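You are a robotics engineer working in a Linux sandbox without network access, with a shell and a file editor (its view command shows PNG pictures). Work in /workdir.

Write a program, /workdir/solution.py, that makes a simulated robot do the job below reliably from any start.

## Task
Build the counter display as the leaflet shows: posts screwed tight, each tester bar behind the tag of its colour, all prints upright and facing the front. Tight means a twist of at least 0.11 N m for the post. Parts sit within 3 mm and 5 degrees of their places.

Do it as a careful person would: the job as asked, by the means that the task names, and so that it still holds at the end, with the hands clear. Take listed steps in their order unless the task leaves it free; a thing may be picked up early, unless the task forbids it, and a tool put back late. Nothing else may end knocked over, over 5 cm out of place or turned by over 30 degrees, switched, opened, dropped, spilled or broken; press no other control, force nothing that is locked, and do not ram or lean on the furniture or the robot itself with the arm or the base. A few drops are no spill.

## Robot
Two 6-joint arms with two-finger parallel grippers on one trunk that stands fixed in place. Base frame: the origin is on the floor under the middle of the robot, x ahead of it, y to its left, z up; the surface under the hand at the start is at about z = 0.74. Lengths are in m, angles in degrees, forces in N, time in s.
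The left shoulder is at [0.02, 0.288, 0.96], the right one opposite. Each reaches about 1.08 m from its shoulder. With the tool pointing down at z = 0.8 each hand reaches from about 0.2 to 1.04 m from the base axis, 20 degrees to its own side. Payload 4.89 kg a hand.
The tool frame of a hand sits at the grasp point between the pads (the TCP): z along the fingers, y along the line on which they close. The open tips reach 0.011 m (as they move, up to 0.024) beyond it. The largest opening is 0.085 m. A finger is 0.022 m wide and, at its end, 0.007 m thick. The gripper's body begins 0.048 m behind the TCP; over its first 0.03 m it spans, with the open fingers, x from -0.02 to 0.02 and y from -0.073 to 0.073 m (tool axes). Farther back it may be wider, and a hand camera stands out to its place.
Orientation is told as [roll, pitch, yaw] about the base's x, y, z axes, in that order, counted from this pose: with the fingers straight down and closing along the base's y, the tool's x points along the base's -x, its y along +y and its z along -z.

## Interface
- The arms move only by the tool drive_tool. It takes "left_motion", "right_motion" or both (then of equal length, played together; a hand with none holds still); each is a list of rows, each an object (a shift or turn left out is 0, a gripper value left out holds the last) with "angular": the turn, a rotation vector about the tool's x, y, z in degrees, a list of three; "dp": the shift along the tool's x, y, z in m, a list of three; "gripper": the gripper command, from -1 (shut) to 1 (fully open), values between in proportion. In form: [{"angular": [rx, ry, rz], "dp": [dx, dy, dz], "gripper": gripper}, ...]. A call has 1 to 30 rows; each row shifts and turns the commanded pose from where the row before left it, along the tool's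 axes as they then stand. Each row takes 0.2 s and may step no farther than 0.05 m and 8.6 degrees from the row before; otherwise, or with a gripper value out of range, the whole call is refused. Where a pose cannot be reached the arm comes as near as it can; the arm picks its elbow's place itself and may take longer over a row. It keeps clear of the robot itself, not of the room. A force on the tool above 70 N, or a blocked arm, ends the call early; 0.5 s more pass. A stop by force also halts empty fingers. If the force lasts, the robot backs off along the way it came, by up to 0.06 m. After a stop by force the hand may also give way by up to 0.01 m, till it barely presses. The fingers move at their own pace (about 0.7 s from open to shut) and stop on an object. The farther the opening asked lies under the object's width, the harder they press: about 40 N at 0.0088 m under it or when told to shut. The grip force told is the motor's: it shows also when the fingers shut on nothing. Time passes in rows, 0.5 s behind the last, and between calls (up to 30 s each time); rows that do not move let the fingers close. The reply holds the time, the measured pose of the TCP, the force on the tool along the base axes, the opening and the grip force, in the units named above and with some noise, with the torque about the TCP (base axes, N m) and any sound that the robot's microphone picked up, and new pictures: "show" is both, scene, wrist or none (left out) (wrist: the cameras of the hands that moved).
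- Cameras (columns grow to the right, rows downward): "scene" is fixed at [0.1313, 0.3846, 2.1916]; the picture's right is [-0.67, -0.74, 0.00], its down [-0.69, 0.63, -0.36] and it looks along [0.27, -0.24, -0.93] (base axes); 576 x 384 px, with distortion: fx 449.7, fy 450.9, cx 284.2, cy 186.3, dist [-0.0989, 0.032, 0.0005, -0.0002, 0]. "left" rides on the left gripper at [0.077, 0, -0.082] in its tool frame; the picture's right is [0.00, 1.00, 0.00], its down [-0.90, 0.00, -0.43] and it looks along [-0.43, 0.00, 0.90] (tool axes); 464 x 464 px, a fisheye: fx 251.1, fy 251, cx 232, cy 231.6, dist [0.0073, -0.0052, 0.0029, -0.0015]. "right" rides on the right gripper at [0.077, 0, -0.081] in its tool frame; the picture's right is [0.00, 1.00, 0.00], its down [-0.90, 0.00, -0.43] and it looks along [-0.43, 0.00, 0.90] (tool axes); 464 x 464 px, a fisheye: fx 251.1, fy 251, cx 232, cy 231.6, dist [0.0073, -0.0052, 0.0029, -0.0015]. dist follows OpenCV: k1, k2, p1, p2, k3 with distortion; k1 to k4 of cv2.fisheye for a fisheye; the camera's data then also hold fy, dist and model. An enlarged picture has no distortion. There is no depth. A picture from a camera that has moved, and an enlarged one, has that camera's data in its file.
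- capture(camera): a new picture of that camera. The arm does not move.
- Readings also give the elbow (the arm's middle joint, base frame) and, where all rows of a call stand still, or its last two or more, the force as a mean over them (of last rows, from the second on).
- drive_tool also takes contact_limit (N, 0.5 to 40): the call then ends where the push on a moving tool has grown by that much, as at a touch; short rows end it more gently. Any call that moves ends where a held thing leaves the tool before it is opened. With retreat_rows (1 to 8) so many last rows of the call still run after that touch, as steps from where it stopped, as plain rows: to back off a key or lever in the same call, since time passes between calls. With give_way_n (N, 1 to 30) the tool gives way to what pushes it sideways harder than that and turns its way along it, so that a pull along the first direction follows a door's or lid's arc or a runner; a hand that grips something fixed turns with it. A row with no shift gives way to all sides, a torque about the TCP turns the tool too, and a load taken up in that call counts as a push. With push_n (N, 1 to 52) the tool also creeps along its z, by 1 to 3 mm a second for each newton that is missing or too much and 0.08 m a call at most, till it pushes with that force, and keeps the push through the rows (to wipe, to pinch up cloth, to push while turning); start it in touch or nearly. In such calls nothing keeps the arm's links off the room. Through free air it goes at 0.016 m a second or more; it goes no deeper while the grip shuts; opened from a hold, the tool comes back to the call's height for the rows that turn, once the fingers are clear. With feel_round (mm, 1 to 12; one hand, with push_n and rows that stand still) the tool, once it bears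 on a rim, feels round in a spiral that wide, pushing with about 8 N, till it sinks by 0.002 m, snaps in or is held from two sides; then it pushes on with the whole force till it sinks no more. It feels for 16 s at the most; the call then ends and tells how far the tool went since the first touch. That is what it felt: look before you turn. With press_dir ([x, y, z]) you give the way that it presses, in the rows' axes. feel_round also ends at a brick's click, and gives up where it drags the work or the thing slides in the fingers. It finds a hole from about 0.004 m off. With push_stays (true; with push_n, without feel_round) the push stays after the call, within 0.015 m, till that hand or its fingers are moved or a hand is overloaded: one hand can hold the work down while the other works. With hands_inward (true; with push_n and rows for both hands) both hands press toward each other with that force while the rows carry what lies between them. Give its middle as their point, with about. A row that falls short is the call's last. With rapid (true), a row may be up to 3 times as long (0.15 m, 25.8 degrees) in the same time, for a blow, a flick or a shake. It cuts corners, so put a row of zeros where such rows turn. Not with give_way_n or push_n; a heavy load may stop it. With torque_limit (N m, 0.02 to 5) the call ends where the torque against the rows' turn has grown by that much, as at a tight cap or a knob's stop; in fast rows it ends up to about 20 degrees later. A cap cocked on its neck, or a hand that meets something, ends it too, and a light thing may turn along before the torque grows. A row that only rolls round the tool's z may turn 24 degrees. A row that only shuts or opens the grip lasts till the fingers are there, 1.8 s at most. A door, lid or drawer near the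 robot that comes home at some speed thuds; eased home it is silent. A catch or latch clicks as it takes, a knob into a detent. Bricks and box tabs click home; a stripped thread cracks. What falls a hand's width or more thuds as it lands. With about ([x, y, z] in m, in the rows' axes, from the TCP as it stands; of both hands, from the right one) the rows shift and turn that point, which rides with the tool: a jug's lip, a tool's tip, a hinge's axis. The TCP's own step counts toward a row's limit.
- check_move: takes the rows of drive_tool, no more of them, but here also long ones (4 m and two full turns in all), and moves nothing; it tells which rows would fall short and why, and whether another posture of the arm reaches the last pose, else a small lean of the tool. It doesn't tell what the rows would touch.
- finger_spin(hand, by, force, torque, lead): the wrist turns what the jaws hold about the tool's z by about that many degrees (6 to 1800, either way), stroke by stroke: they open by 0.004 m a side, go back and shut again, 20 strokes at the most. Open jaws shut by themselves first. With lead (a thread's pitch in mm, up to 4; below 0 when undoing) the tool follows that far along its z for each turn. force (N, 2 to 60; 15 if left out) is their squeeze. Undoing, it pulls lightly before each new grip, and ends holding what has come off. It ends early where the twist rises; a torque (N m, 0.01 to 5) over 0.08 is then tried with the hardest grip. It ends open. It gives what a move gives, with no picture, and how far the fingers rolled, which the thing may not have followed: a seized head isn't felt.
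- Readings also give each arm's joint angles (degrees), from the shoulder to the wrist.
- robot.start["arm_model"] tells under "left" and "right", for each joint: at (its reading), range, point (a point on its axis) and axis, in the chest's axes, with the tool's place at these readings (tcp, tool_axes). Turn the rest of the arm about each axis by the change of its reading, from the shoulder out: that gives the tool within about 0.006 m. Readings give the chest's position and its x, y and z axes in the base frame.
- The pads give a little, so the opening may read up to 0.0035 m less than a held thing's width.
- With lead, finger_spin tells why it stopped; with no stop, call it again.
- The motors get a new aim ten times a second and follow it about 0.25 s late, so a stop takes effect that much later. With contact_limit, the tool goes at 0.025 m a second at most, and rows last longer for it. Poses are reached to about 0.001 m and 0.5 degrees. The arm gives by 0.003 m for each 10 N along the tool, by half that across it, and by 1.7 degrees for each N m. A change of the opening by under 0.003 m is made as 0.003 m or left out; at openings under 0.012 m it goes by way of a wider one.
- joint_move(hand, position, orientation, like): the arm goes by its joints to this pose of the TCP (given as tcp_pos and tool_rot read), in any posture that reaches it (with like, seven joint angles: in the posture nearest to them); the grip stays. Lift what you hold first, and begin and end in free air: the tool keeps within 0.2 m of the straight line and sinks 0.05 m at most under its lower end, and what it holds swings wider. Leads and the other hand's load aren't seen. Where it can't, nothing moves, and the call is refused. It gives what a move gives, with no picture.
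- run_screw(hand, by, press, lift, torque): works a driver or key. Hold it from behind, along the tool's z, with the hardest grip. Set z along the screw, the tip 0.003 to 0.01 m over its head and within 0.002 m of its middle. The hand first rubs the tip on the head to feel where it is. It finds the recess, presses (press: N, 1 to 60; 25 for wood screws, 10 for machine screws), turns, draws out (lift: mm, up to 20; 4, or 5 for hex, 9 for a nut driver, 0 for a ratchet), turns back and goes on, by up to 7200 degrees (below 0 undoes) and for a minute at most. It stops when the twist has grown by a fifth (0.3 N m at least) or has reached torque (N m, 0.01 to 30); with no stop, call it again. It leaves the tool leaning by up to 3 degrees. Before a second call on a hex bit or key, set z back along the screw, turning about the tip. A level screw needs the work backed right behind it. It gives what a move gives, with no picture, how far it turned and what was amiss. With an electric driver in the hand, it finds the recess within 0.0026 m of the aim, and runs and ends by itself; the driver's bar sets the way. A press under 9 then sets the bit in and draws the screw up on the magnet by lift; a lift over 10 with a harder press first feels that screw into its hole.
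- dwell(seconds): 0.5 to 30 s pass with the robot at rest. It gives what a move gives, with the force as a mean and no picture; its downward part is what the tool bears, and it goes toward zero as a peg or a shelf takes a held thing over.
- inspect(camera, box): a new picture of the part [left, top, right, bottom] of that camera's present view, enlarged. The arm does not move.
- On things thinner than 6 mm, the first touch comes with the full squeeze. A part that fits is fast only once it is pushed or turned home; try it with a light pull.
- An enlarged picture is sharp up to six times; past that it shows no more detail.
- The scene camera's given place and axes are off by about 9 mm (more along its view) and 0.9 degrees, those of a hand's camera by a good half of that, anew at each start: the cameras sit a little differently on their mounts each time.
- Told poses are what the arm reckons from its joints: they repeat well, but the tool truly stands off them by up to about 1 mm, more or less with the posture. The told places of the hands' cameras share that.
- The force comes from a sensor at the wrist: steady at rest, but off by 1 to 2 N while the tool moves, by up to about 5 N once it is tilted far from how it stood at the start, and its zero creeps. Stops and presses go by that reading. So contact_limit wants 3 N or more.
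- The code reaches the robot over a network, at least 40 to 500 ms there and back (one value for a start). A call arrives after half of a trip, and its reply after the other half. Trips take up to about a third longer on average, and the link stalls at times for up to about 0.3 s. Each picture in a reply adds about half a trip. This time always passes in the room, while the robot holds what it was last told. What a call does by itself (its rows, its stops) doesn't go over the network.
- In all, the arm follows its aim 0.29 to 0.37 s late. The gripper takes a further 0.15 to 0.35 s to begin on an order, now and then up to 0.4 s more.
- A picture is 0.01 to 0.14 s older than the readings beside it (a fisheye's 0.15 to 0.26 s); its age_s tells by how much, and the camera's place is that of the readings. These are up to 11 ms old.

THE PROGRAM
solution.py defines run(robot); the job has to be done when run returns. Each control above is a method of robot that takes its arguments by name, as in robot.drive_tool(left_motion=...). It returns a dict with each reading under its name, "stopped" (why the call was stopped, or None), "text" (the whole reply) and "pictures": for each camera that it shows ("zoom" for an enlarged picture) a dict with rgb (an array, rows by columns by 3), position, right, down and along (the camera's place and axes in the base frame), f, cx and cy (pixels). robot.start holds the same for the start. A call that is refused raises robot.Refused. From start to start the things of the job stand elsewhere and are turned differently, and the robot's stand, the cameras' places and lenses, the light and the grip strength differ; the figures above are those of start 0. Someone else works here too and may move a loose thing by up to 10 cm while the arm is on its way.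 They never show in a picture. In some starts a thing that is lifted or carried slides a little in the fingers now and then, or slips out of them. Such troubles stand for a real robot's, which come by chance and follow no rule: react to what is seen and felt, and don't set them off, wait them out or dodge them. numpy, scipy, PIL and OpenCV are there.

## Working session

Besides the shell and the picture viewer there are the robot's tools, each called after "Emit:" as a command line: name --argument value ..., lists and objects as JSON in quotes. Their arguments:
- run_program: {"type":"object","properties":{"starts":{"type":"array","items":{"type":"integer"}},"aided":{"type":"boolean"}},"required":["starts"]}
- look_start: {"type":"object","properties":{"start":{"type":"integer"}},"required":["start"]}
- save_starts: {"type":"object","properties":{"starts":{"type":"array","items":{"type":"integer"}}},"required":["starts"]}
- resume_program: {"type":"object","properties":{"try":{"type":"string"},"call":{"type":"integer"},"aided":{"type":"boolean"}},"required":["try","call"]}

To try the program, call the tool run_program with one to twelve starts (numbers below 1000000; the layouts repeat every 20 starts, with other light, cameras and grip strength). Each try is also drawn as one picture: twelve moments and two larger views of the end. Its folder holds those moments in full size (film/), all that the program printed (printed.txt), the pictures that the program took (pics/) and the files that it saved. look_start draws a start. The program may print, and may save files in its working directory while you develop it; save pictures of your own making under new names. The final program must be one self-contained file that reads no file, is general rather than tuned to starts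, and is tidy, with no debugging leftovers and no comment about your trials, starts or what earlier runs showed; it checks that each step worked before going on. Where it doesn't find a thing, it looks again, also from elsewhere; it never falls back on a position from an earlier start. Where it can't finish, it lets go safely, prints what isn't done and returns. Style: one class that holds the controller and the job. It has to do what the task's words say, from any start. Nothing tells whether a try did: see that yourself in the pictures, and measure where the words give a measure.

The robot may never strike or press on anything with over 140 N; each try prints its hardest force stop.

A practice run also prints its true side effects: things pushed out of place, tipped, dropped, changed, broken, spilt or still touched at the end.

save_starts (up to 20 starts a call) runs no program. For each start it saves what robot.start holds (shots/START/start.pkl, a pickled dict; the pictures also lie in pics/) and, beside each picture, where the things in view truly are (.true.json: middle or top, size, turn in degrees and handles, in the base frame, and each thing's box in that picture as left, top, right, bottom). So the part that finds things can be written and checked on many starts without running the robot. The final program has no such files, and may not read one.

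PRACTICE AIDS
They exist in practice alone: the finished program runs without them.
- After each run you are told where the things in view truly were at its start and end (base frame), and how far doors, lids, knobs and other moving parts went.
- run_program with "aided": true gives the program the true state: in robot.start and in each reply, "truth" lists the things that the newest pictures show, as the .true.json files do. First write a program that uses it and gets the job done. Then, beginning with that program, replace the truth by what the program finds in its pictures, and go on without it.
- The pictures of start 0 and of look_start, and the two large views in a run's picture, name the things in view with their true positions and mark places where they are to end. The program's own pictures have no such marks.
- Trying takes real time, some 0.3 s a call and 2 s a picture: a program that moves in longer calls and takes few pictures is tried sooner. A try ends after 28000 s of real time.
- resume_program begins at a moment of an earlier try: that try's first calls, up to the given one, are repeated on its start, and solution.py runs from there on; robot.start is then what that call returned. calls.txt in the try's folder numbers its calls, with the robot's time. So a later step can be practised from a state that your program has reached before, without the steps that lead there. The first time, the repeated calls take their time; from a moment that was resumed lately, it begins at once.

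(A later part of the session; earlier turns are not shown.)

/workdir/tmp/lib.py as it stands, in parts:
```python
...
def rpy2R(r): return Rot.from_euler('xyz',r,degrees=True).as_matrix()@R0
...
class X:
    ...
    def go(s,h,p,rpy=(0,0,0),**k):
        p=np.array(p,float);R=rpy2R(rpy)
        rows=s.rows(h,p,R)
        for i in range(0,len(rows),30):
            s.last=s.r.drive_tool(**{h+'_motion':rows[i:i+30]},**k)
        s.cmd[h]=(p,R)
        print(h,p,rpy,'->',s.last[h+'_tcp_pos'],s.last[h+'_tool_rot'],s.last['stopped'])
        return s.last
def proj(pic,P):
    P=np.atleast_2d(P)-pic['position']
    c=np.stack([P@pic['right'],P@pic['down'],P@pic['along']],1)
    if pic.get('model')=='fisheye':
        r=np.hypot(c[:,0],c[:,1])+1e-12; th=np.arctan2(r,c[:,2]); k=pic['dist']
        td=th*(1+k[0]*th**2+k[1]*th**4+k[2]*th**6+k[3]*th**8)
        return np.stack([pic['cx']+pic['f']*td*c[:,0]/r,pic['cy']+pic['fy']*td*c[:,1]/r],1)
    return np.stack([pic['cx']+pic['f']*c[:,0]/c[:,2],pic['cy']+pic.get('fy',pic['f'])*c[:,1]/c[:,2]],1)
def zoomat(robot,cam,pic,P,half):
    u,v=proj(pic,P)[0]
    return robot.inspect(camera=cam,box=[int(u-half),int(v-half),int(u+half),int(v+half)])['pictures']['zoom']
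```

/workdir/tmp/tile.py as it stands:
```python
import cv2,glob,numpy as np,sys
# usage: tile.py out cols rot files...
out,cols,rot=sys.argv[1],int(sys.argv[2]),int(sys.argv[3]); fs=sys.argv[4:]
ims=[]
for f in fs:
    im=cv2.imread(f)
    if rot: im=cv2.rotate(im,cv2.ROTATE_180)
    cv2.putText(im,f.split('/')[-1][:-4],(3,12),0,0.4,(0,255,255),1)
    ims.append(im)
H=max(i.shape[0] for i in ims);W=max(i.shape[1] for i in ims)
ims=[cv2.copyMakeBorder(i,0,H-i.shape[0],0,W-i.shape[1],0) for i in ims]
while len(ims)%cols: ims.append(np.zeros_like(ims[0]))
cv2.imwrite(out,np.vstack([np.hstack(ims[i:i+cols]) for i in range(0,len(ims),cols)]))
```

View /workdir/tmp/m_right.png

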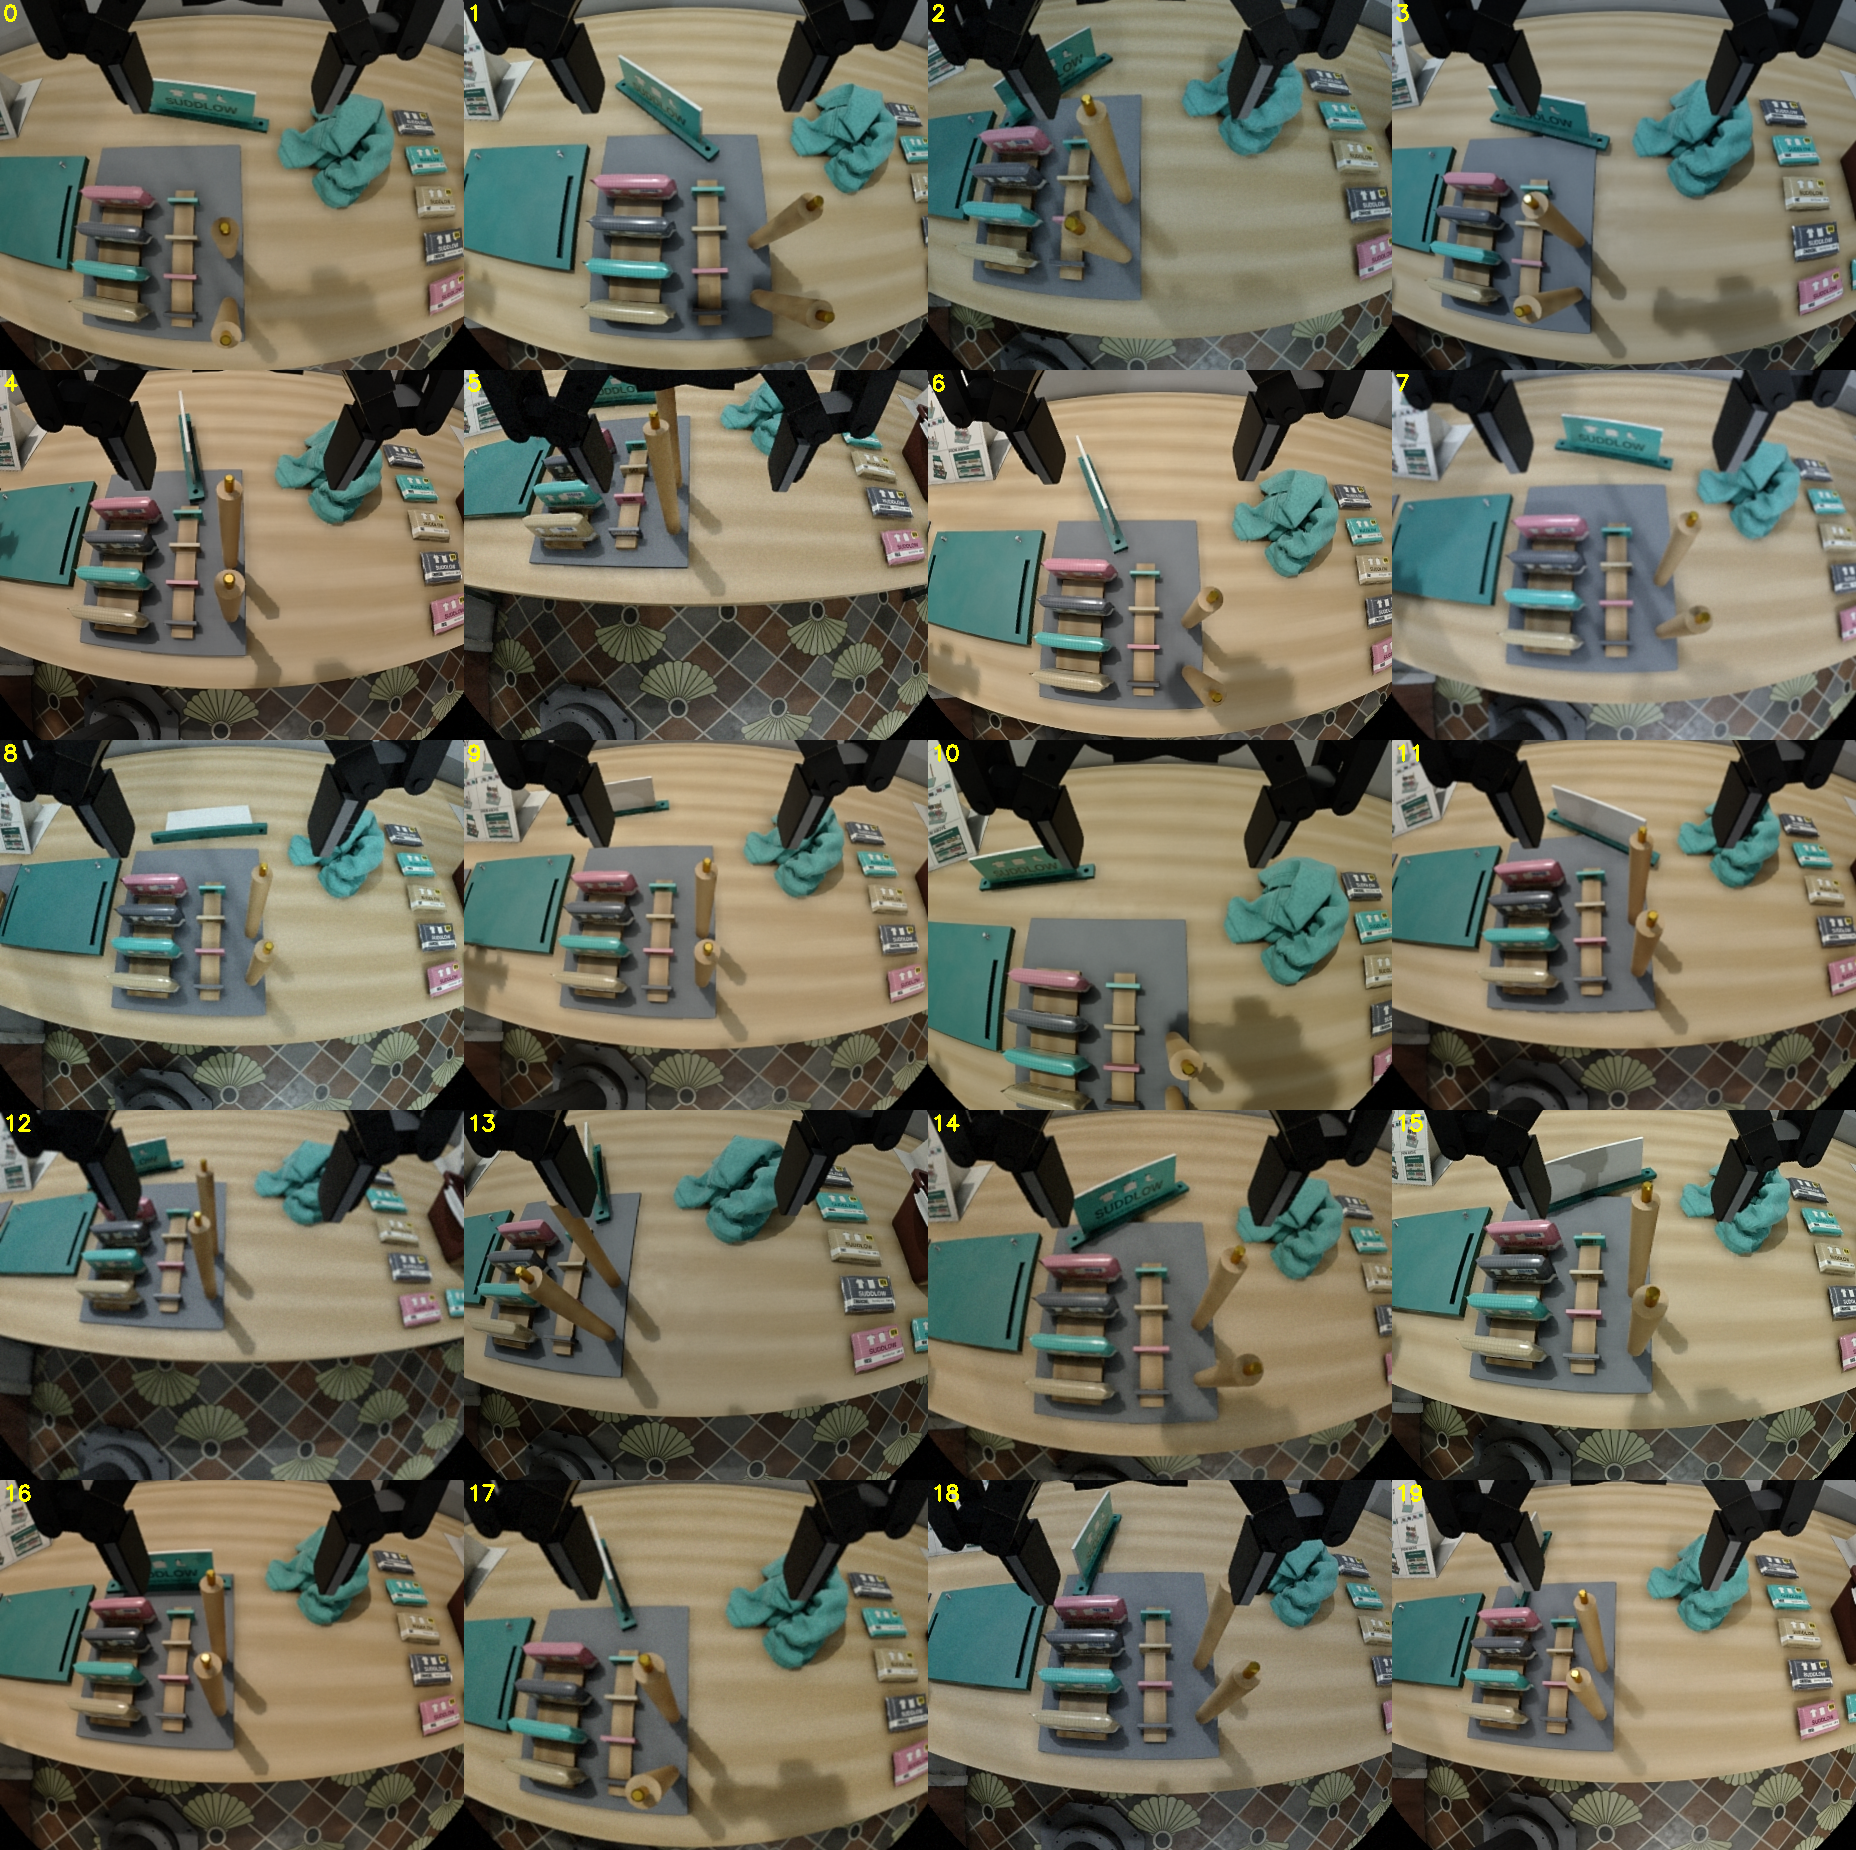

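View /workdir/tmp/m_left.png

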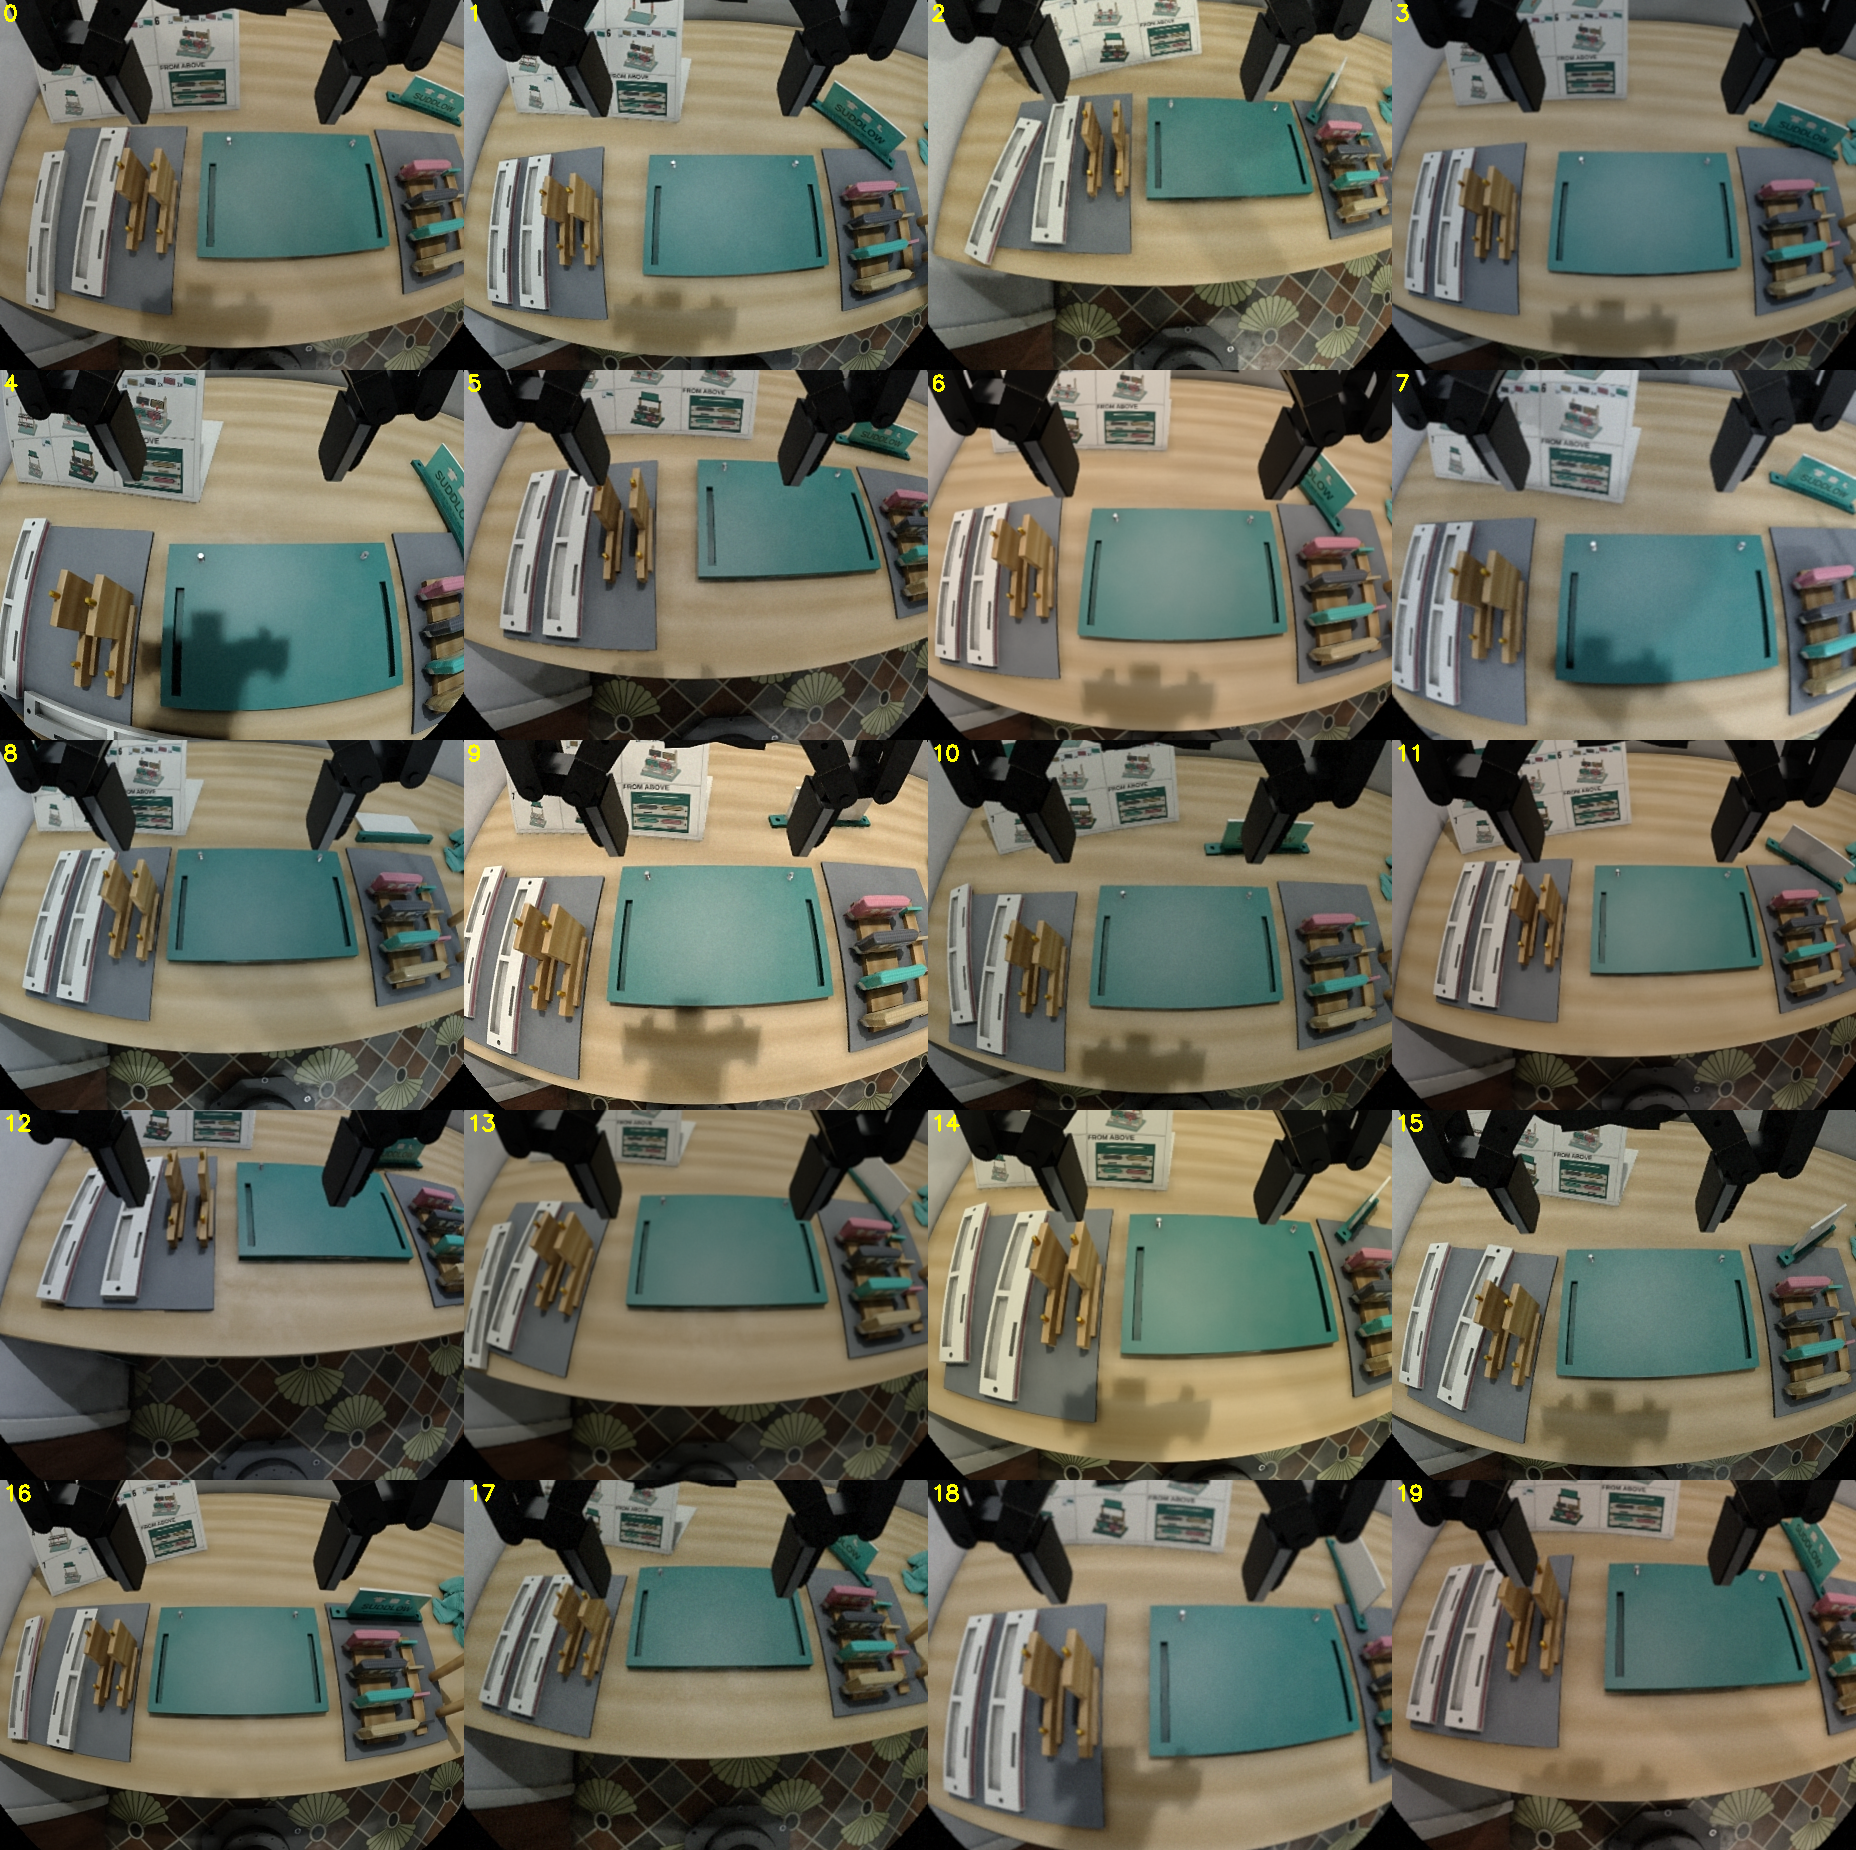

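```bash
cd /workdir; cat tmp/lib.py > solution.py; cat >> solution.py <<'E'
def run(robot):
    x=X(robot); data=[]
    def look(h,name,target,dist,rpy,size,off=0):
        R=rpy2R(rpy)
        d=R@np.array([-0.43,0,0.9]); up=R@np.array([0.9,0,0.43])
        a=np.radians(off); d=d*np.cos(a)+up*np.sin(a)
        cam=np.array(target)-d*dist
        p=cam-R@np.array([0.077,0,-0.082])
        r=x.go(h,p,rpy)
        r=robot.drive_tool(**{h+'_motion':[{}]*2},show='wrist')
        pic=r['pictures'][h]
        half=min(170,max(39,251*np.arctan(size/2/dist)))
        z=zoomat(robot,h,pic,target,half)
        data.append(dict(hand=h,name=name,fish=pic,zoom=z,tcp=r[h+'_tcp_pos'],rot=r[h+'_tool_rot'],q=r[h+'_joint angles']))
    B=[0.593,0.03,0.76]
    x.go('right',[0.55,-0.45,1.1])
    for rpy,d in(((0,0,0),0.33),((0,0,80),0.33),((0,0,-80),0.33),((0,-25,0),0.3),((25,0,0),0.3),((0,20,-150),0.33)):
        look('left','base',B,d,rpy,0.38,15)
    C=[0.557,0.257,0.80]
    for rpy,d in(((0,0,0),0.22),((35,0,0),0.22),((-30,0,0),0.22),((0,-10,80),0.22)):
        look('left','cheek',C,d,rpy,0.17,15)
    S=[0.56,0.355,0.76]
    for rpy,d in(((0,10,0),0.3),((0,0,-80),0.3),((0,-10,80),0.3)):
        look('left','shelf',S,d,rpy,0.33,15)
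    x.go('left',[0.5,0.4,1.1])
    for rpy,d in(((0,0,0),0.33),((0,0,80),0.33),((0,0,-80),0.33),((0,-25,0),0.3)):
        look('right','base',B,d,rpy,0.38,15)
    x.go('right',[0.5,-0.2,1.05])
    G=[0.53,-0.27,0.78]
    for rpy,d in(((0,0,0),0.33),((0,0,80),0.33),((0,0,-80),0.33)):
        look('right','goods',G,d,rpy,0.26,15)
    x.go('right',[0.5,-0.39,1.08])
    for rpy,d in(((0,0,0),0.19),((0,-20,70),0.2),((0,-20,-70),0.2)):
        look('right','post',[0.5,-0.392,0.94],d,rpy,0.14,10)
    H=[0.787,-0.341,0.785]
    for rpy,d in(((0,0,-12),0.3),((0,0,70),0.3),((0,0,-90),0.3)):
        look('right','header',H,d,rpy,0.29,15)
    pickle.dump(data,open('geo.pkl','wb'))
E
```

```text
(no output)
```

Emit:
run_program --starts '[0]'

```text
start 0: the program ran to its end; ended at 136 s after 82 calls; force stops 0; side effects: none; picture: runs/005_start0/film.png
truly, at the start (base frame, m): stepped cheek middle [0.558, 0.281, 0.801], turned -91.0 degrees; stepped cheek middle [0.557, 0.234, 0.801], turned -91.0 degrees; display shelf middle [0.512, 0.472, 0.757], turned -176.0 degrees; tester soap bar middle [0.501, -0.224, 0.78], turned -89.0 degrees; scent tag middle [0.614, -0.324, 0.763], turned -89.0 degrees; tester soap bar middle [0.613, -0.223, 0.78], turned -89.0 degrees; scent tag middle [0.502, -0.325, 0.763], turned -89.0 degrees; display shelf middle [0.56, 0.355, 0.757], turned -1.0 degrees; tester soap bar middle [0.557, -0.224, 0.78], turned -89.0 degrees; scent tag middle [0.446, -0.326, 0.763], turned -89.0 degrees; tester soap bar middle [0.445, -0.225, 0.78], turned -89.0 degrees; scent tag middle [0.558, -0.325, 0.763], turned -89.0 degrees; header sign middle [0.787, -0.341, 0.785], turned -102.0 degrees; post middle [0.462, -0.393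, 0.851], turned 91.0 degrees; post middle [0.542, -0.392, 0.851], turned 91.0 degrees; display base middle [0.593, 0.03, 0.756], turned -90.0 degrees
truly, at the end (base frame, m): stepped cheek middle [0.558, 0.281, 0.801], turned -91.0 degrees; stepped cheek middle [0.557, 0.234, 0.801], turned -91.0 degrees; display shelf middle [0.512, 0.472, 0.757], turned -176.0 degrees; tester soap bar middle [0.501, -0.224, 0.78], turned -89.0 degrees; scent tag middle [0.614, -0.324, 0.763], turned -89.0 degrees; tester soap bar middle [0.613, -0.223, 0.78], turned -89.0 degrees; scent tag middle [0.502, -0.325, 0.763], turned -89.0 degrees; display shelf middle [0.56, 0.355, 0.757], turned -1.0 degrees; tester soap bar middle [0.557, -0.224, 0.78], turned -89.0 degrees; scent tag middle [0.446, -0.326, 0.763], turned -89.0 degrees; tester soap bar middle [0.445, -0.225, 0.78], turned -89.0 degrees; scent tag middle [0.558, -0.325, 0.763], turned -89.0 degrees; header sign middle [0.787, -0.341, 0.785], turned -102.0 degrees; post middle [0.462, -0.393, 0.851], turned 91.0 degrees; post middle [0.542, -0.392, 0.851], turned 91.0 degrees; teal t-shirt middle [0.722, -0.599, 0.775], its own corners (two of the hem, then the upper outer ends) [[0.747, -0.659, 0.741], [0.699, -0.608, 0.741], [0.733, -0.493, 0.741], [0.761, -0.575, 0.741]], the middle of its top edge [0.743, -0.583, 0.817], 17% lying open
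0593, 0.9524] [24.8, 0.1, -0.2] None
left [ 0.50776127 -0.0192126   0.98128831] (0, 20, -150) -> [0.508, -0.0184, 0.9816] [-0.2, 19.9, -150.4] None
left [0.59386959 0.257      0.9337376 ] (0, 0, 0) -> [0.5942, 0.2579, 0.9337] [-0.1, 0.1, -0.1] None
left [0.59386959 0.18029127 0.90955142] (35, 0, 0) -> [0.5943, 0.1809, 0.9105] [35.0, 0.0, 0.0] None
left [0.59386959 0.3238688  0.91582015] (-30, 0, 0) -> [0.5944, 0.3245, 0.9166] [-30.2, 0.2, -0.3] None
left [0.55927239 0.26988736 0.93810816] (0, -10, 80) -> [0.5593, 0.2715, 0.9386] [0.2, -9.9, 79.8] None
left [0.61878427 0.355      0.96509571] (0, 10, 0) -> [0.6196, 0.3561, 0.9656] [-0.4, 10.2, -0.3] None
left [0.56386831 0.33306172 0.97218763] (0, 0, -80) -> [0.5644, 0.3338, 0.9727] [-0.2, 0.1, -80.0] None
left [0.5574113  0.34031876 0.97283233] (0, -10, 80) -> [0.5579, 0.3413, 0.9728] [0.1, -9.9, 79.8] None
left [0.5 0.4 1.1] (0, 0, 0) -> [0.5011, 0.401, 1.1006] [-0.2, -0.1, -0.2] None
right [0.60980438 0.03       1.00160639] (0, 0, 0) -> [0.6095, 0.0297, 1.0012] [-0.1, 0.0, 0.0] None
right [0.59591805 0.04654909 1.00160639] (0, 0, 80) -> [0.5961, 0.0463, 1.0013] [0.0, 0.0, 80.1] None
right [0.59591805 0.01345091 1.00160639] (0, 0, -80) -> [0.5959, 0.0136, 1.0012] [0.1, -0.1, -80.3] None
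right [0.52351519 0.03       0.96172185] (0, -25, 0) -> [0.5229, 0.0303, 0.9617] [-0.1, -25.1, 0.0] None
right [ 0.5  -0.2   1.05] (0, 0, 0) -> [0.4997, -0.2, 1.0495] [0.3, -0.2, -0.3] None
right [ 0.54680438 -0.27        1.02160639] (0, 0, 0) -> [0.5463, -0.2698, 1.0217] [0.2, 0.1, -0.2] None
right [ 0.53291805 -0.25345091  1.02160639] (0, 0, 80) -> [0.5324, -0.2539, 1.0216] [0.0, 0.0, 79.9] None
right [ 0.53291805 -0.28654909  1.02160639] (0, 0, -80) -> [0.5322, -0.2864, 1.0214] [0.1, -0.1, -80.3] None
right [ 0.5  -0.39  1.08] (0, 0, 0) -> [0.499, -0.3895, 1.0805] [0.3, -0.2, 0.1] None
right [ 0.52623504 -0.392       1.04058918] (0, 0, 0) -> [0.5259, -0.3911, 1.0403] [0.2, 0.0, 0.0] None
right [ 0.49468222 -0.40661049  1.05161241] (0, -20, 70) -> [0.4938, -0.4055, 1.0521] [0.0, -19.8, 69.8] None
right [ 0.49468222 -0.37738951  1.05161241] (0, -20, -70) -> [0.4943, -0.3767, 1.052] [0.4, -20.1, -70.3] None
right [ 0.80878991 -0.34563159  0.99718763] (0, 0, -12) -> [0.8078, -0.3446, 0.9978] [0.2, 0.2, -12.1] None
right [ 0.79461908 -0.32006674  0.99718763] (0, 0, 70) -> [0.7941, -0.3197, 0.9982] [0.2, 0.0, 69.9] None
right [ 0.787      -0.36327671  0.99718763] (0, 0, -90) -> [0.7863, -0.3623, 0.9977] [0.0, 0.0, -90.3] None
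```

```bash
cd /workdir; ls runs/005_start0; cat runs/005_start0/printed.txt | cut -c1-150
```

```text
calls.txt
film
film.png
geo.pkl
pics
printed.txt
solution.py
right [ 0.55 -0.45  1.1 ] (0, 0, 0) -> [0.5499, -0.4503, 1.1002] [0.1, -0.2, 0.0] None
left [0.60980438 0.03       1.00160639] (0, 0, 0) -> [0.6092, 0.0301, 1.002] [0.1, 0.1, 0.0] None
left [0.59591805 0.04654909 1.00160639] (0, 0, 80) -> [0.5961, 0.0465, 1.002] [-0.1, 0.0, 80.2] None
left [0.59591805 0.01345091 1.00160639] (0, 0, -80) -> [0.5959, 0.0142, 1.0015] [-0.2, 0.0, -80.2] None
left [0.52351519 0.03       0.96172185] (0, -25, 0) -> [0.5234, 0.0311, 0.962] [-0.1, -25.3, 0.2] None
left [ 0.61527671 -0.05967437  0.9523073 ] (25, 0, 0) -> [0.6148, -0.0593, 0.9524] [24.8, 0.1, -0.2] None
left [ 0.50776127 -0.0192126   0.98128831] (0, 20, -150) -> [0.508, -0.0184, 0.9816] [-0.2, 19.9, -150.4] None
left [0.59386959 0.257      0.9337376 ] (0, 0, 0) -> [0.5942, 0.2579, 0.9337] [-0.1, 0.1, -0.1] None
left [0.59386959 0.18029127 0.90955142] (35, 0, 0) -> [0.5943, 0.1809, 0.9105] [35.0, 0.0, 0.0] None
left [0.59386959 0.3238688  0.91582015] (-30, 0, 0) -> [0.5944, 0.3245, 0.9166] [-30.2, 0.2, -0.3] None
left [0.55927239 0.26988736 0.93810816] (0, -10, 80) -> [0.5593, 0.2715, 0.9386] [0.2, -9.9, 79.8] None
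left [0.61878427 0.355      0.96509571] (0, 10, 0) -> [0.6196, 0.3561, 0.9656] [-0.4, 10.2, -0.3] None
left [0.56386831 0.33306172 0.97218763] (0, 0, -80) -> [0.5644, 0.3338, 0.9727] [-0.2, 0.1, -80.0] None
left [0.5574113  0.34031876 0.97283233] (0, -10, 80) -> [0.5579, 0.3413, 0.9728] [0.1, -9.9, 79.8] None
left [0.5 0.4 1.1] (0, 0, 0) -> [0.5011, 0.401, 1.1006] [-0.2, -0.1, -0.2] None
right [0.60980438 0.03       1.00160639] (0, 0, 0) -> [0.6095, 0.0297, 1.0012] [-0.1, 0.0, 0.0] None
right [0.59591805 0.04654909 1.00160639] (0, 0, 80) -> [0.5961, 0.0463, 1.0013] [0.0, 0.0, 80.1] None
right [0.59591805 0.01345091 1.00160639] (0, 0, -80) -> [0.5959, 0.0136, 1.0012] [0.1, -0.1, -80.3] None
right [0.52351519 0.03       0.96172185] (0, -25, 0) -> [0.5229, 0.0303, 0.9617] [-0.1, -25.1, 0.0] None
right [ 0.5  -0.2   1.05] (0, 0, 0) -> [0.4997, -0.2, 1.0495] [0.3, -0.2, -0.3] None
right [ 0.54680438 -0.27        1.02160639] (0, 0, 0) -> [0.5463, -0.2698, 1.0217] [0.2, 0.1, -0.2] None
right [ 0.53291805 -0.25345091  1.02160639] (0, 0, 80) -> [0.5324, -0.2539, 1.0216] [0.0, 0.0, 79.9] None
right [ 0.53291805 -0.28654909  1.02160639] (0, 0, -80) -> [0.5322, -0.2864, 1.0214] [0.1, -0.1, -80.3] None
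right [ 0.5  -0.39  1.08] (0, 0, 0) -> [0.499, -0.3895, 1.0805] [0.3, -0.2, 0.1] None
right [ 0.52623504 -0.392       1.04058918] (0, 0, 0) -> [0.5259, -0.3911, 1.0403] [0.2, 0.0, 0.0] None
right [ 0.49468222 -0.40661049  1.05161241] (0, -20, 70) -> [0.4938, -0.4055, 1.0521] [0.0, -19.8, 69.8] None
right [ 0.49468222 -0.37738951  1.05161241] (0, -20, -70) -> [0.4943, -0.3767, 1.052] [0.4, -20.1, -70.3] None
right [ 0.80878991 -0.34563159  0.99718763] (0, 0, -12) -> [0.8078, -0.3446, 0.9978] [0.2, 0.2, -12.1] None
right [ 0.79461908 -0.32006674  0.99718763] (0, 0, 70) -> [0.7941, -0.3197, 0.9982] [0.2, 0.0, 69.9] None
right [ 0.787      -0.36327671  0.99718763] (0, 0, -90) -> [0.7863, -0.3623, 0.9977] [0.0, 0.0, -90.3] None
```

```bash
cd /workdir; Z=($(ls runs/005_start0/pics/*zoom.png)); echo ${#Z[@]}; python3 tmp/tile.py tmp/a.png 4 1 ${Z[0]} ${Z[1]} ${Z[3]} ${Z[5]} ${Z[6]} ${Z[7]} ${Z[9]} ${Z[11]} ${Z[17]} ${Z[18]} ${Z[20]} ${Z[21]} ${Z[23]} ${Z[24]} ${Z[25]} ${Z[12]}
```

```text
26
```

View /workdir/tmp/a.png

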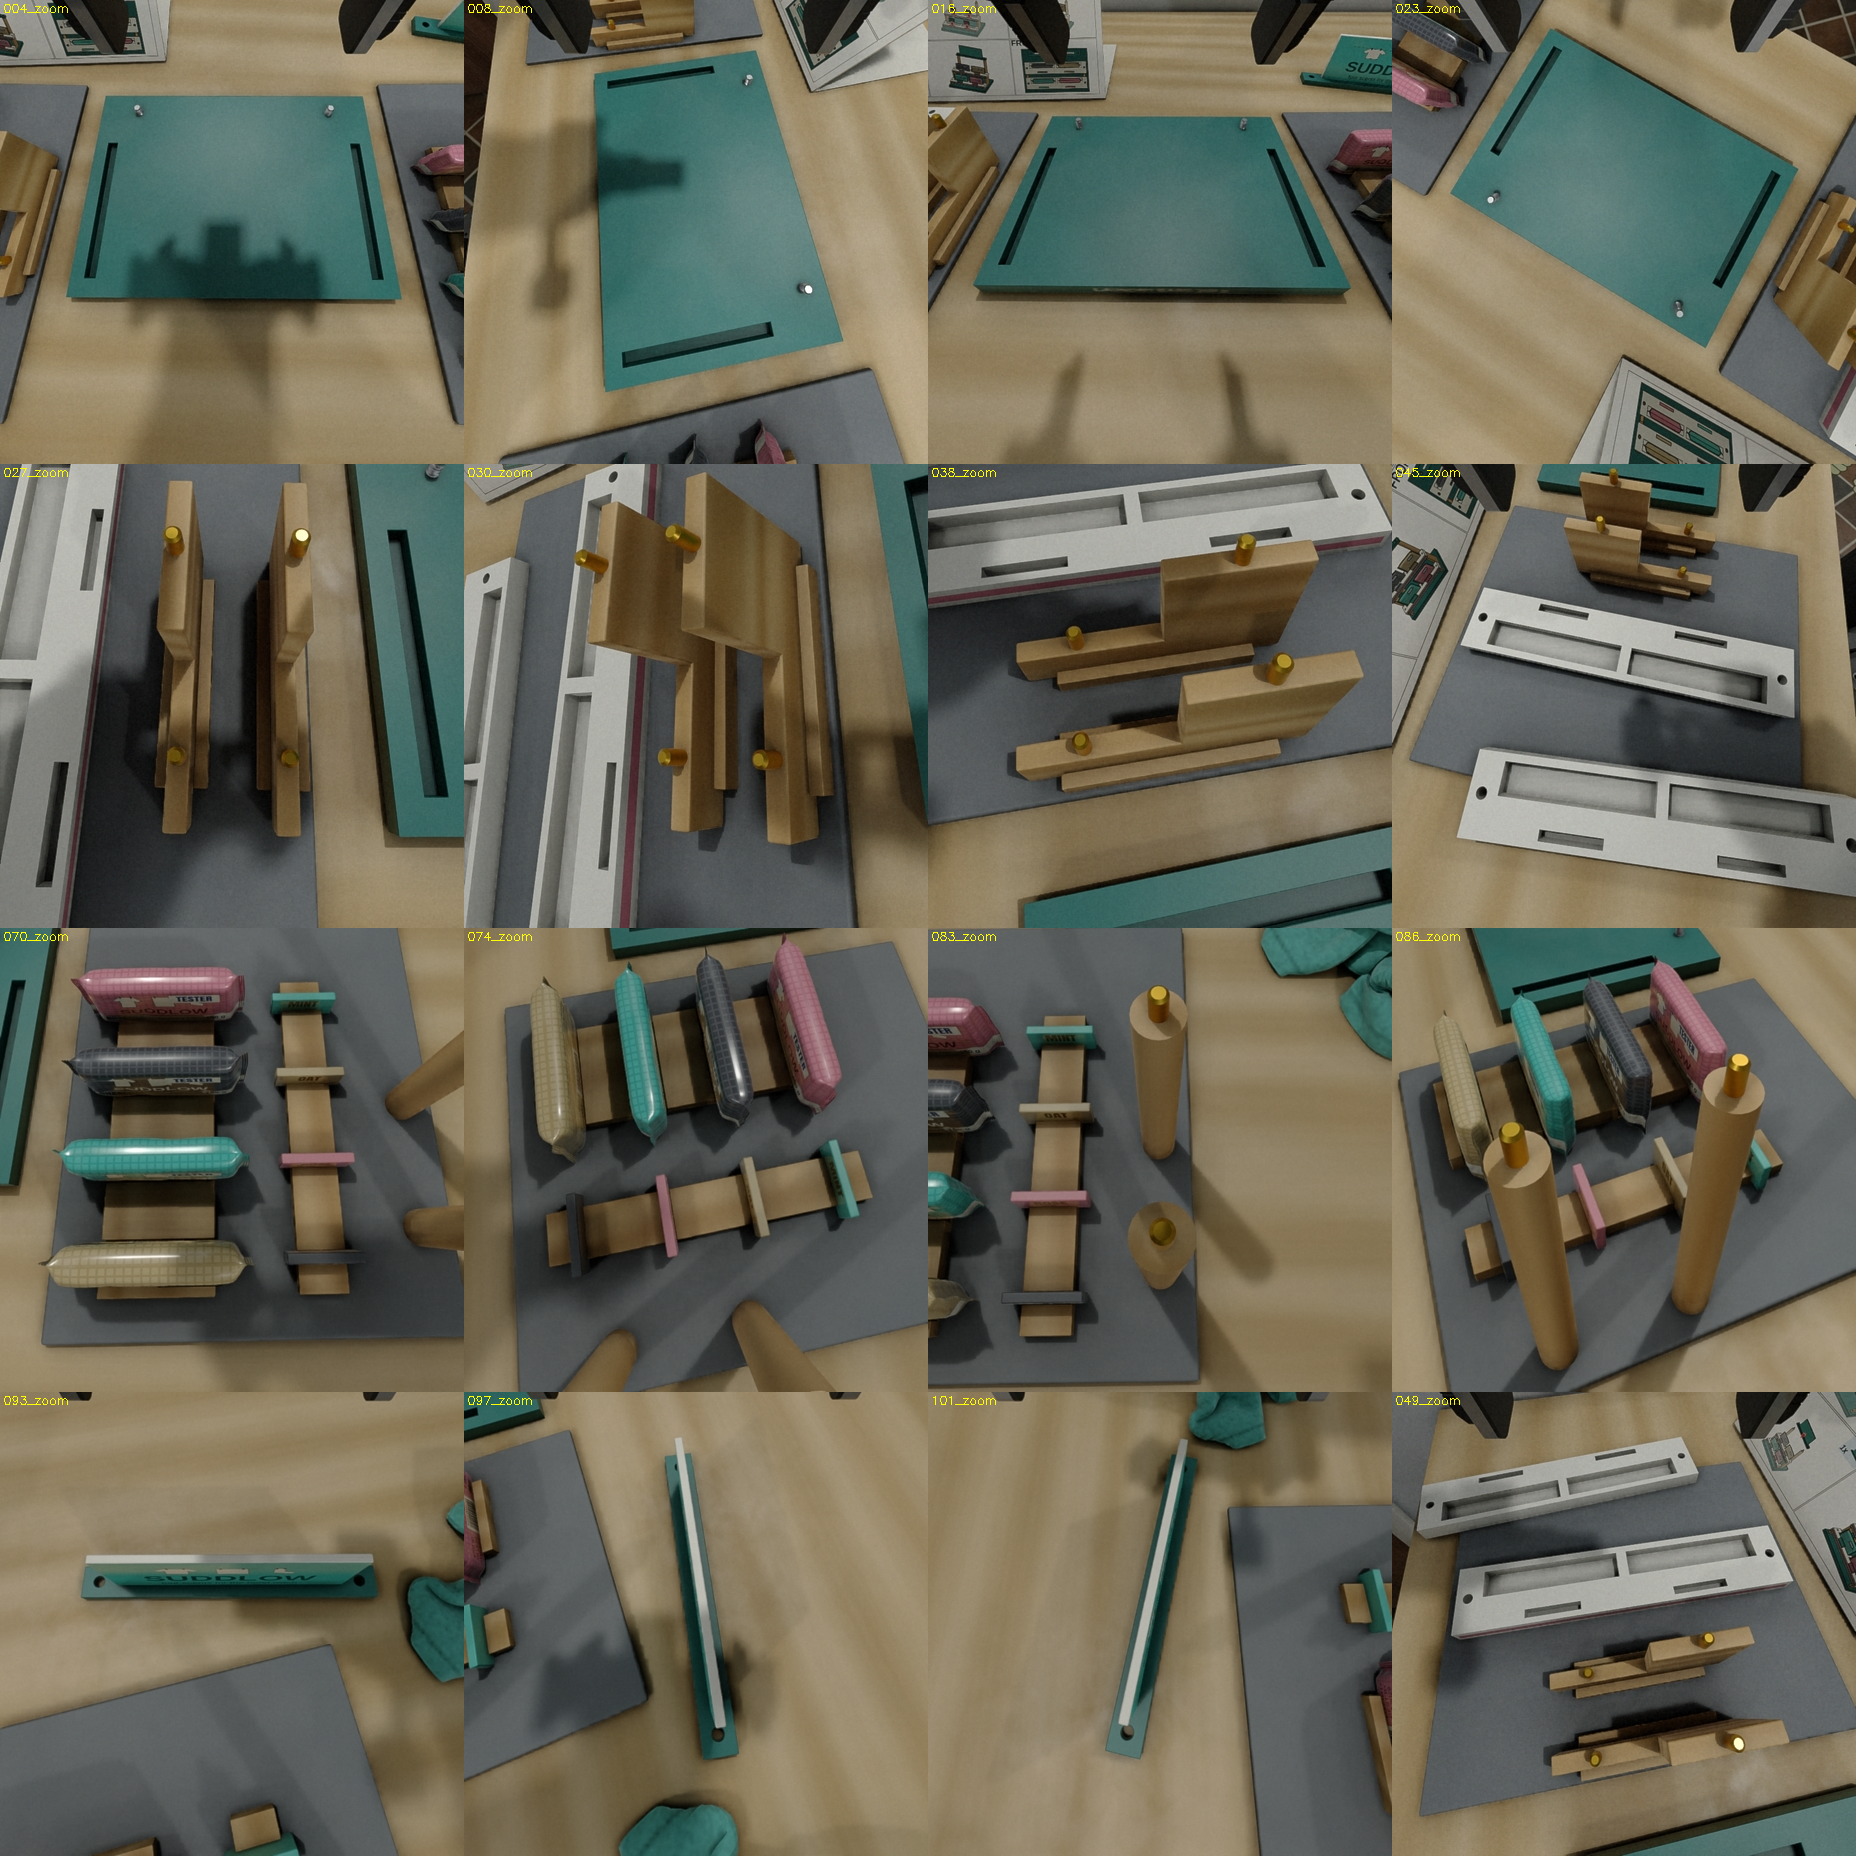

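```bash
cd /workdir; cp runs/005_start0/geo.pkl tmp/; cat > tmp/meas.py <<'E'
import sys; sys.path.insert(0,'/workdir/tmp')
from lib import *
from scipy.optimize import least_squares
from scipy.ndimage import map_coordinates
def camof(d,m,key='zoom'):
    pic=d[key]; Rt=rpy2R(d['rot'])
    dR=Rt@Rot.from_rotvec(m[3:]).as_matrix()@Rt.T
    o=dict(pic); o['position']=pic['position']+Rt@m[:3]
    for k in('right','down','along'): o[k]=dR@pic[k]
    return o
def rect(x0,x1,y0,y1,z): 
    c=[(x0,y0,z),(x1,y0,z),(x1,y1,z),(x0,y1,z)]
    return [(c[i],c[(i+1)%4]) for i in range(4)]
def samp(edges,n=12):
    P=[];T=[]
    for a,b in edges:
        a=np.array(a,float);b=np.array(b,float)
        t=(np.arange(n)+1)/(n+1)
        P.append(a+t[:,None]*(b-a));T.append(np.tile((b-a)/np.linalg.norm(b-a),(n,1)))
    return np.vstack(P),np.vstack(T)
def circ(x,y,z,r,n=16):
    a=np.arange(n)*2*np.pi/n
    return np.c_[x+r*np.cos(a),y+r*np.sin(a),np.full(n,z)],np.c_[-np.sin(a),np.cos(a),0*a]
def cat(*L): return np.vstack([l[0] for l in L]),np.vstack([l[1] for l in L])
def place(PT,pose):
    R=Rot.from_rotvec([0,0,pose[3]]).as_matrix() if len(pose)==4 else Rot.from_rotvec([0,0,pose[3]]).as_matrix()@Rot.from_rotvec([pose[4],pose[5],0]).as_matrix()
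    return PT[0]@R.T+pose[:3],PT[1]@R.T
def search(d,cam,P,T,rad):
    if 'img' not in d: d['img']=cv2.GaussianBlur(d['zoom']['rgb'].astype(np.float32),(0,0),0.6)
    u=proj(cam,P);t=proj(cam,P+1e-4*T)-u;t/=np.linalg.norm(t,axis=1)[:,None]+1e-12;n=t[:,::-1]*[1,-1]
    s=np.arange(-rad-1,rad+1.01,0.5)
    g=0
    for k in(-1.5,0,1.5):
        q=(u[:,None]+s[None,:,None]*n[:,None]+k*t[:,None]).astype(np.float32)
        g=g+cv2.remap(d['img'],q[...,0],q[...,1],cv2.INTER_CUBIC)
    g=np.linalg.norm(g[:,2:]-g[:,:-2],axis=2)/3; s=s[1:-1]
    w=g*np.exp(-0.5*(s/rad)**2)
    pk=(g[:,1:-1]>=g[:,:-2])&(g[:,1:-1]>=g[:,2:])
    i=np.argmax(w[:,1:-1]*pk,1)+1; r=np.arange(len(u))
    a,b,c=g[r,i-1],g[r,i],g[r,i+1]
    off=s[i]+0.25*np.clip((a-c)/(a-2*b+c-1e-9),-2,2)
    ok=pk[r,i-1]&(b>3)&(u>3).all(1)&(u<460).all(1)
    return u+off[:,None]*n,n,ok
def fit(views,model,x0,rads=(10,6,3,2,2),verbose=True):
    # model(x,d)->(cam,P,T)
    x=np.array(x0,float)
    for rad in rads:
        M=[search(d,*model(x,d),rad) for d in views]
        def res(x):
            o=[]
            for d,(q,n,ok) in zip(views,M):
                cam,P,T=model(x,d); o.append((((proj(cam,P)-q)*n).sum(1))[ok])
            return np.concatenate(o+[(x-x0)/0.02*0.1])
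        r=least_squares(res,x,loss='cauchy',f_scale=max(0.3,rad/6),x_scale=1e-3,diff_step=None,max_nfev=15); x=r.x
    if verbose: print('n',len(r.fun),'med',np.median(abs(r.fun)).round(3),'inl',(abs(r.fun)<0.7).mean().round(2))
    return x
def draw(views,model,x,out,cols=3,sc=1.4):
    ims=[]
    for d in views:
        cam,P,T=model(x,d); im=cv2.resize(d['zoom']['rgb'][...,::-1],None,fx=sc,fy=sc,interpolation=cv2.INTER_CUBIC)
        for u in (proj(cam,P)+.5)*sc-.5: cv2.circle(im,(int(u[0]*16),int(u[1]*16)),12,(0,0,255),-1,cv2.LINE_AA,4)
        ims.append(im[::-1,::-1])
    while len(ims)%cols: ims.append(ims[0]*0)
    cv2.imwrite(out,np.vstack([np.hstack(ims[i:i+cols]) for i in range(0,len(ims),cols)]))
def ortho(cam,O,ex,ey,w,h,res=0.00025):
    a,b=np.meshgrid(np.arange(-w/2,w/2,res),np.arange(-h/2,h/2,res))
    P=np.array(O)+a.reshape(-1,1)*ex+b.reshape(-1,1)*ey
    u=proj(cam,P).reshape(a.shape+(2,)).astype(np.float32)
    return cv2.remap(cam['rgb'][...,::-1].copy(),u[...,0],u[...,1],cv2.INTER_CUBIC)
D=pickle.load(open('/workdir/tmp/geo.pkl','rb'))
def V(name,hand=None): return [d for d in D if d['name']==name and hand in(None,d['hand'])]
np.set_printoptions(precision=2,suppress=True,linewidth=160)
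E
cat > tmp/m1.py <<'E'
from meas import *
out={}
for h in('left','right'):
    def model(x,d):
        return (camof(d,x[:6]),)+place(samp(rect(-.104,.104,-.155,.155,0),30),x[6:10])
    x=fit(V('base',h),model,[0]*6+[.593,.03,.76,0],(14,10,6,3,2))
    print(h,x*1000)
    def model(x,d):
        a,b,y,w=x[10:14]
        return (camof(d,x[:6]),)+place(cat(samp(rect(-x[14],x[14],-x[15],x[15],0),30),samp(rect(a,b,y-w,y+w,0)+rect(a,b,-y-w,-y+w,0),10)),x[6:10])
    x=fit(V('base',h),model,list(x)+[-.088,.046,.135,.006,.104,.155],(6,4,3,2,2))
    print(h,x*1000); out[h]=x
    draw(V('base',h),model,x,f'tmp/{h}.png')
pickle.dump(out,open('tmp/mount0.pkl','wb'))
E
python3 tmp/m1.py
```

```text
n 730 med 0.087 inl 0.96
left [ -1.25   0.63  -7.05  -3.96  11.25  -3.46 592.69  29.53 757.39  -2.16]
n 1216 med 0.075 inl 0.98
left [ -1.4    0.56  -6.53  -4.12  11.38  -3.37 592.69  29.52 757.44  -2.23 -88.41  44.5  135.72   5.49 103.82 154.72]
n 460 med 0.175 inl 0.85
right [ 10.61   0.7   21.48   0.86  -5.47  -0.48 593.08  30.34 732.63  -1.77]
n 766 med 0.067 inl 0.94
right [ -0.85   0.94  43.61   1.34   8.22   1.42 593.71  30.25 739.45  -3.71 -80.32  40.42 123.29   4.97  94.46 140.55]
```

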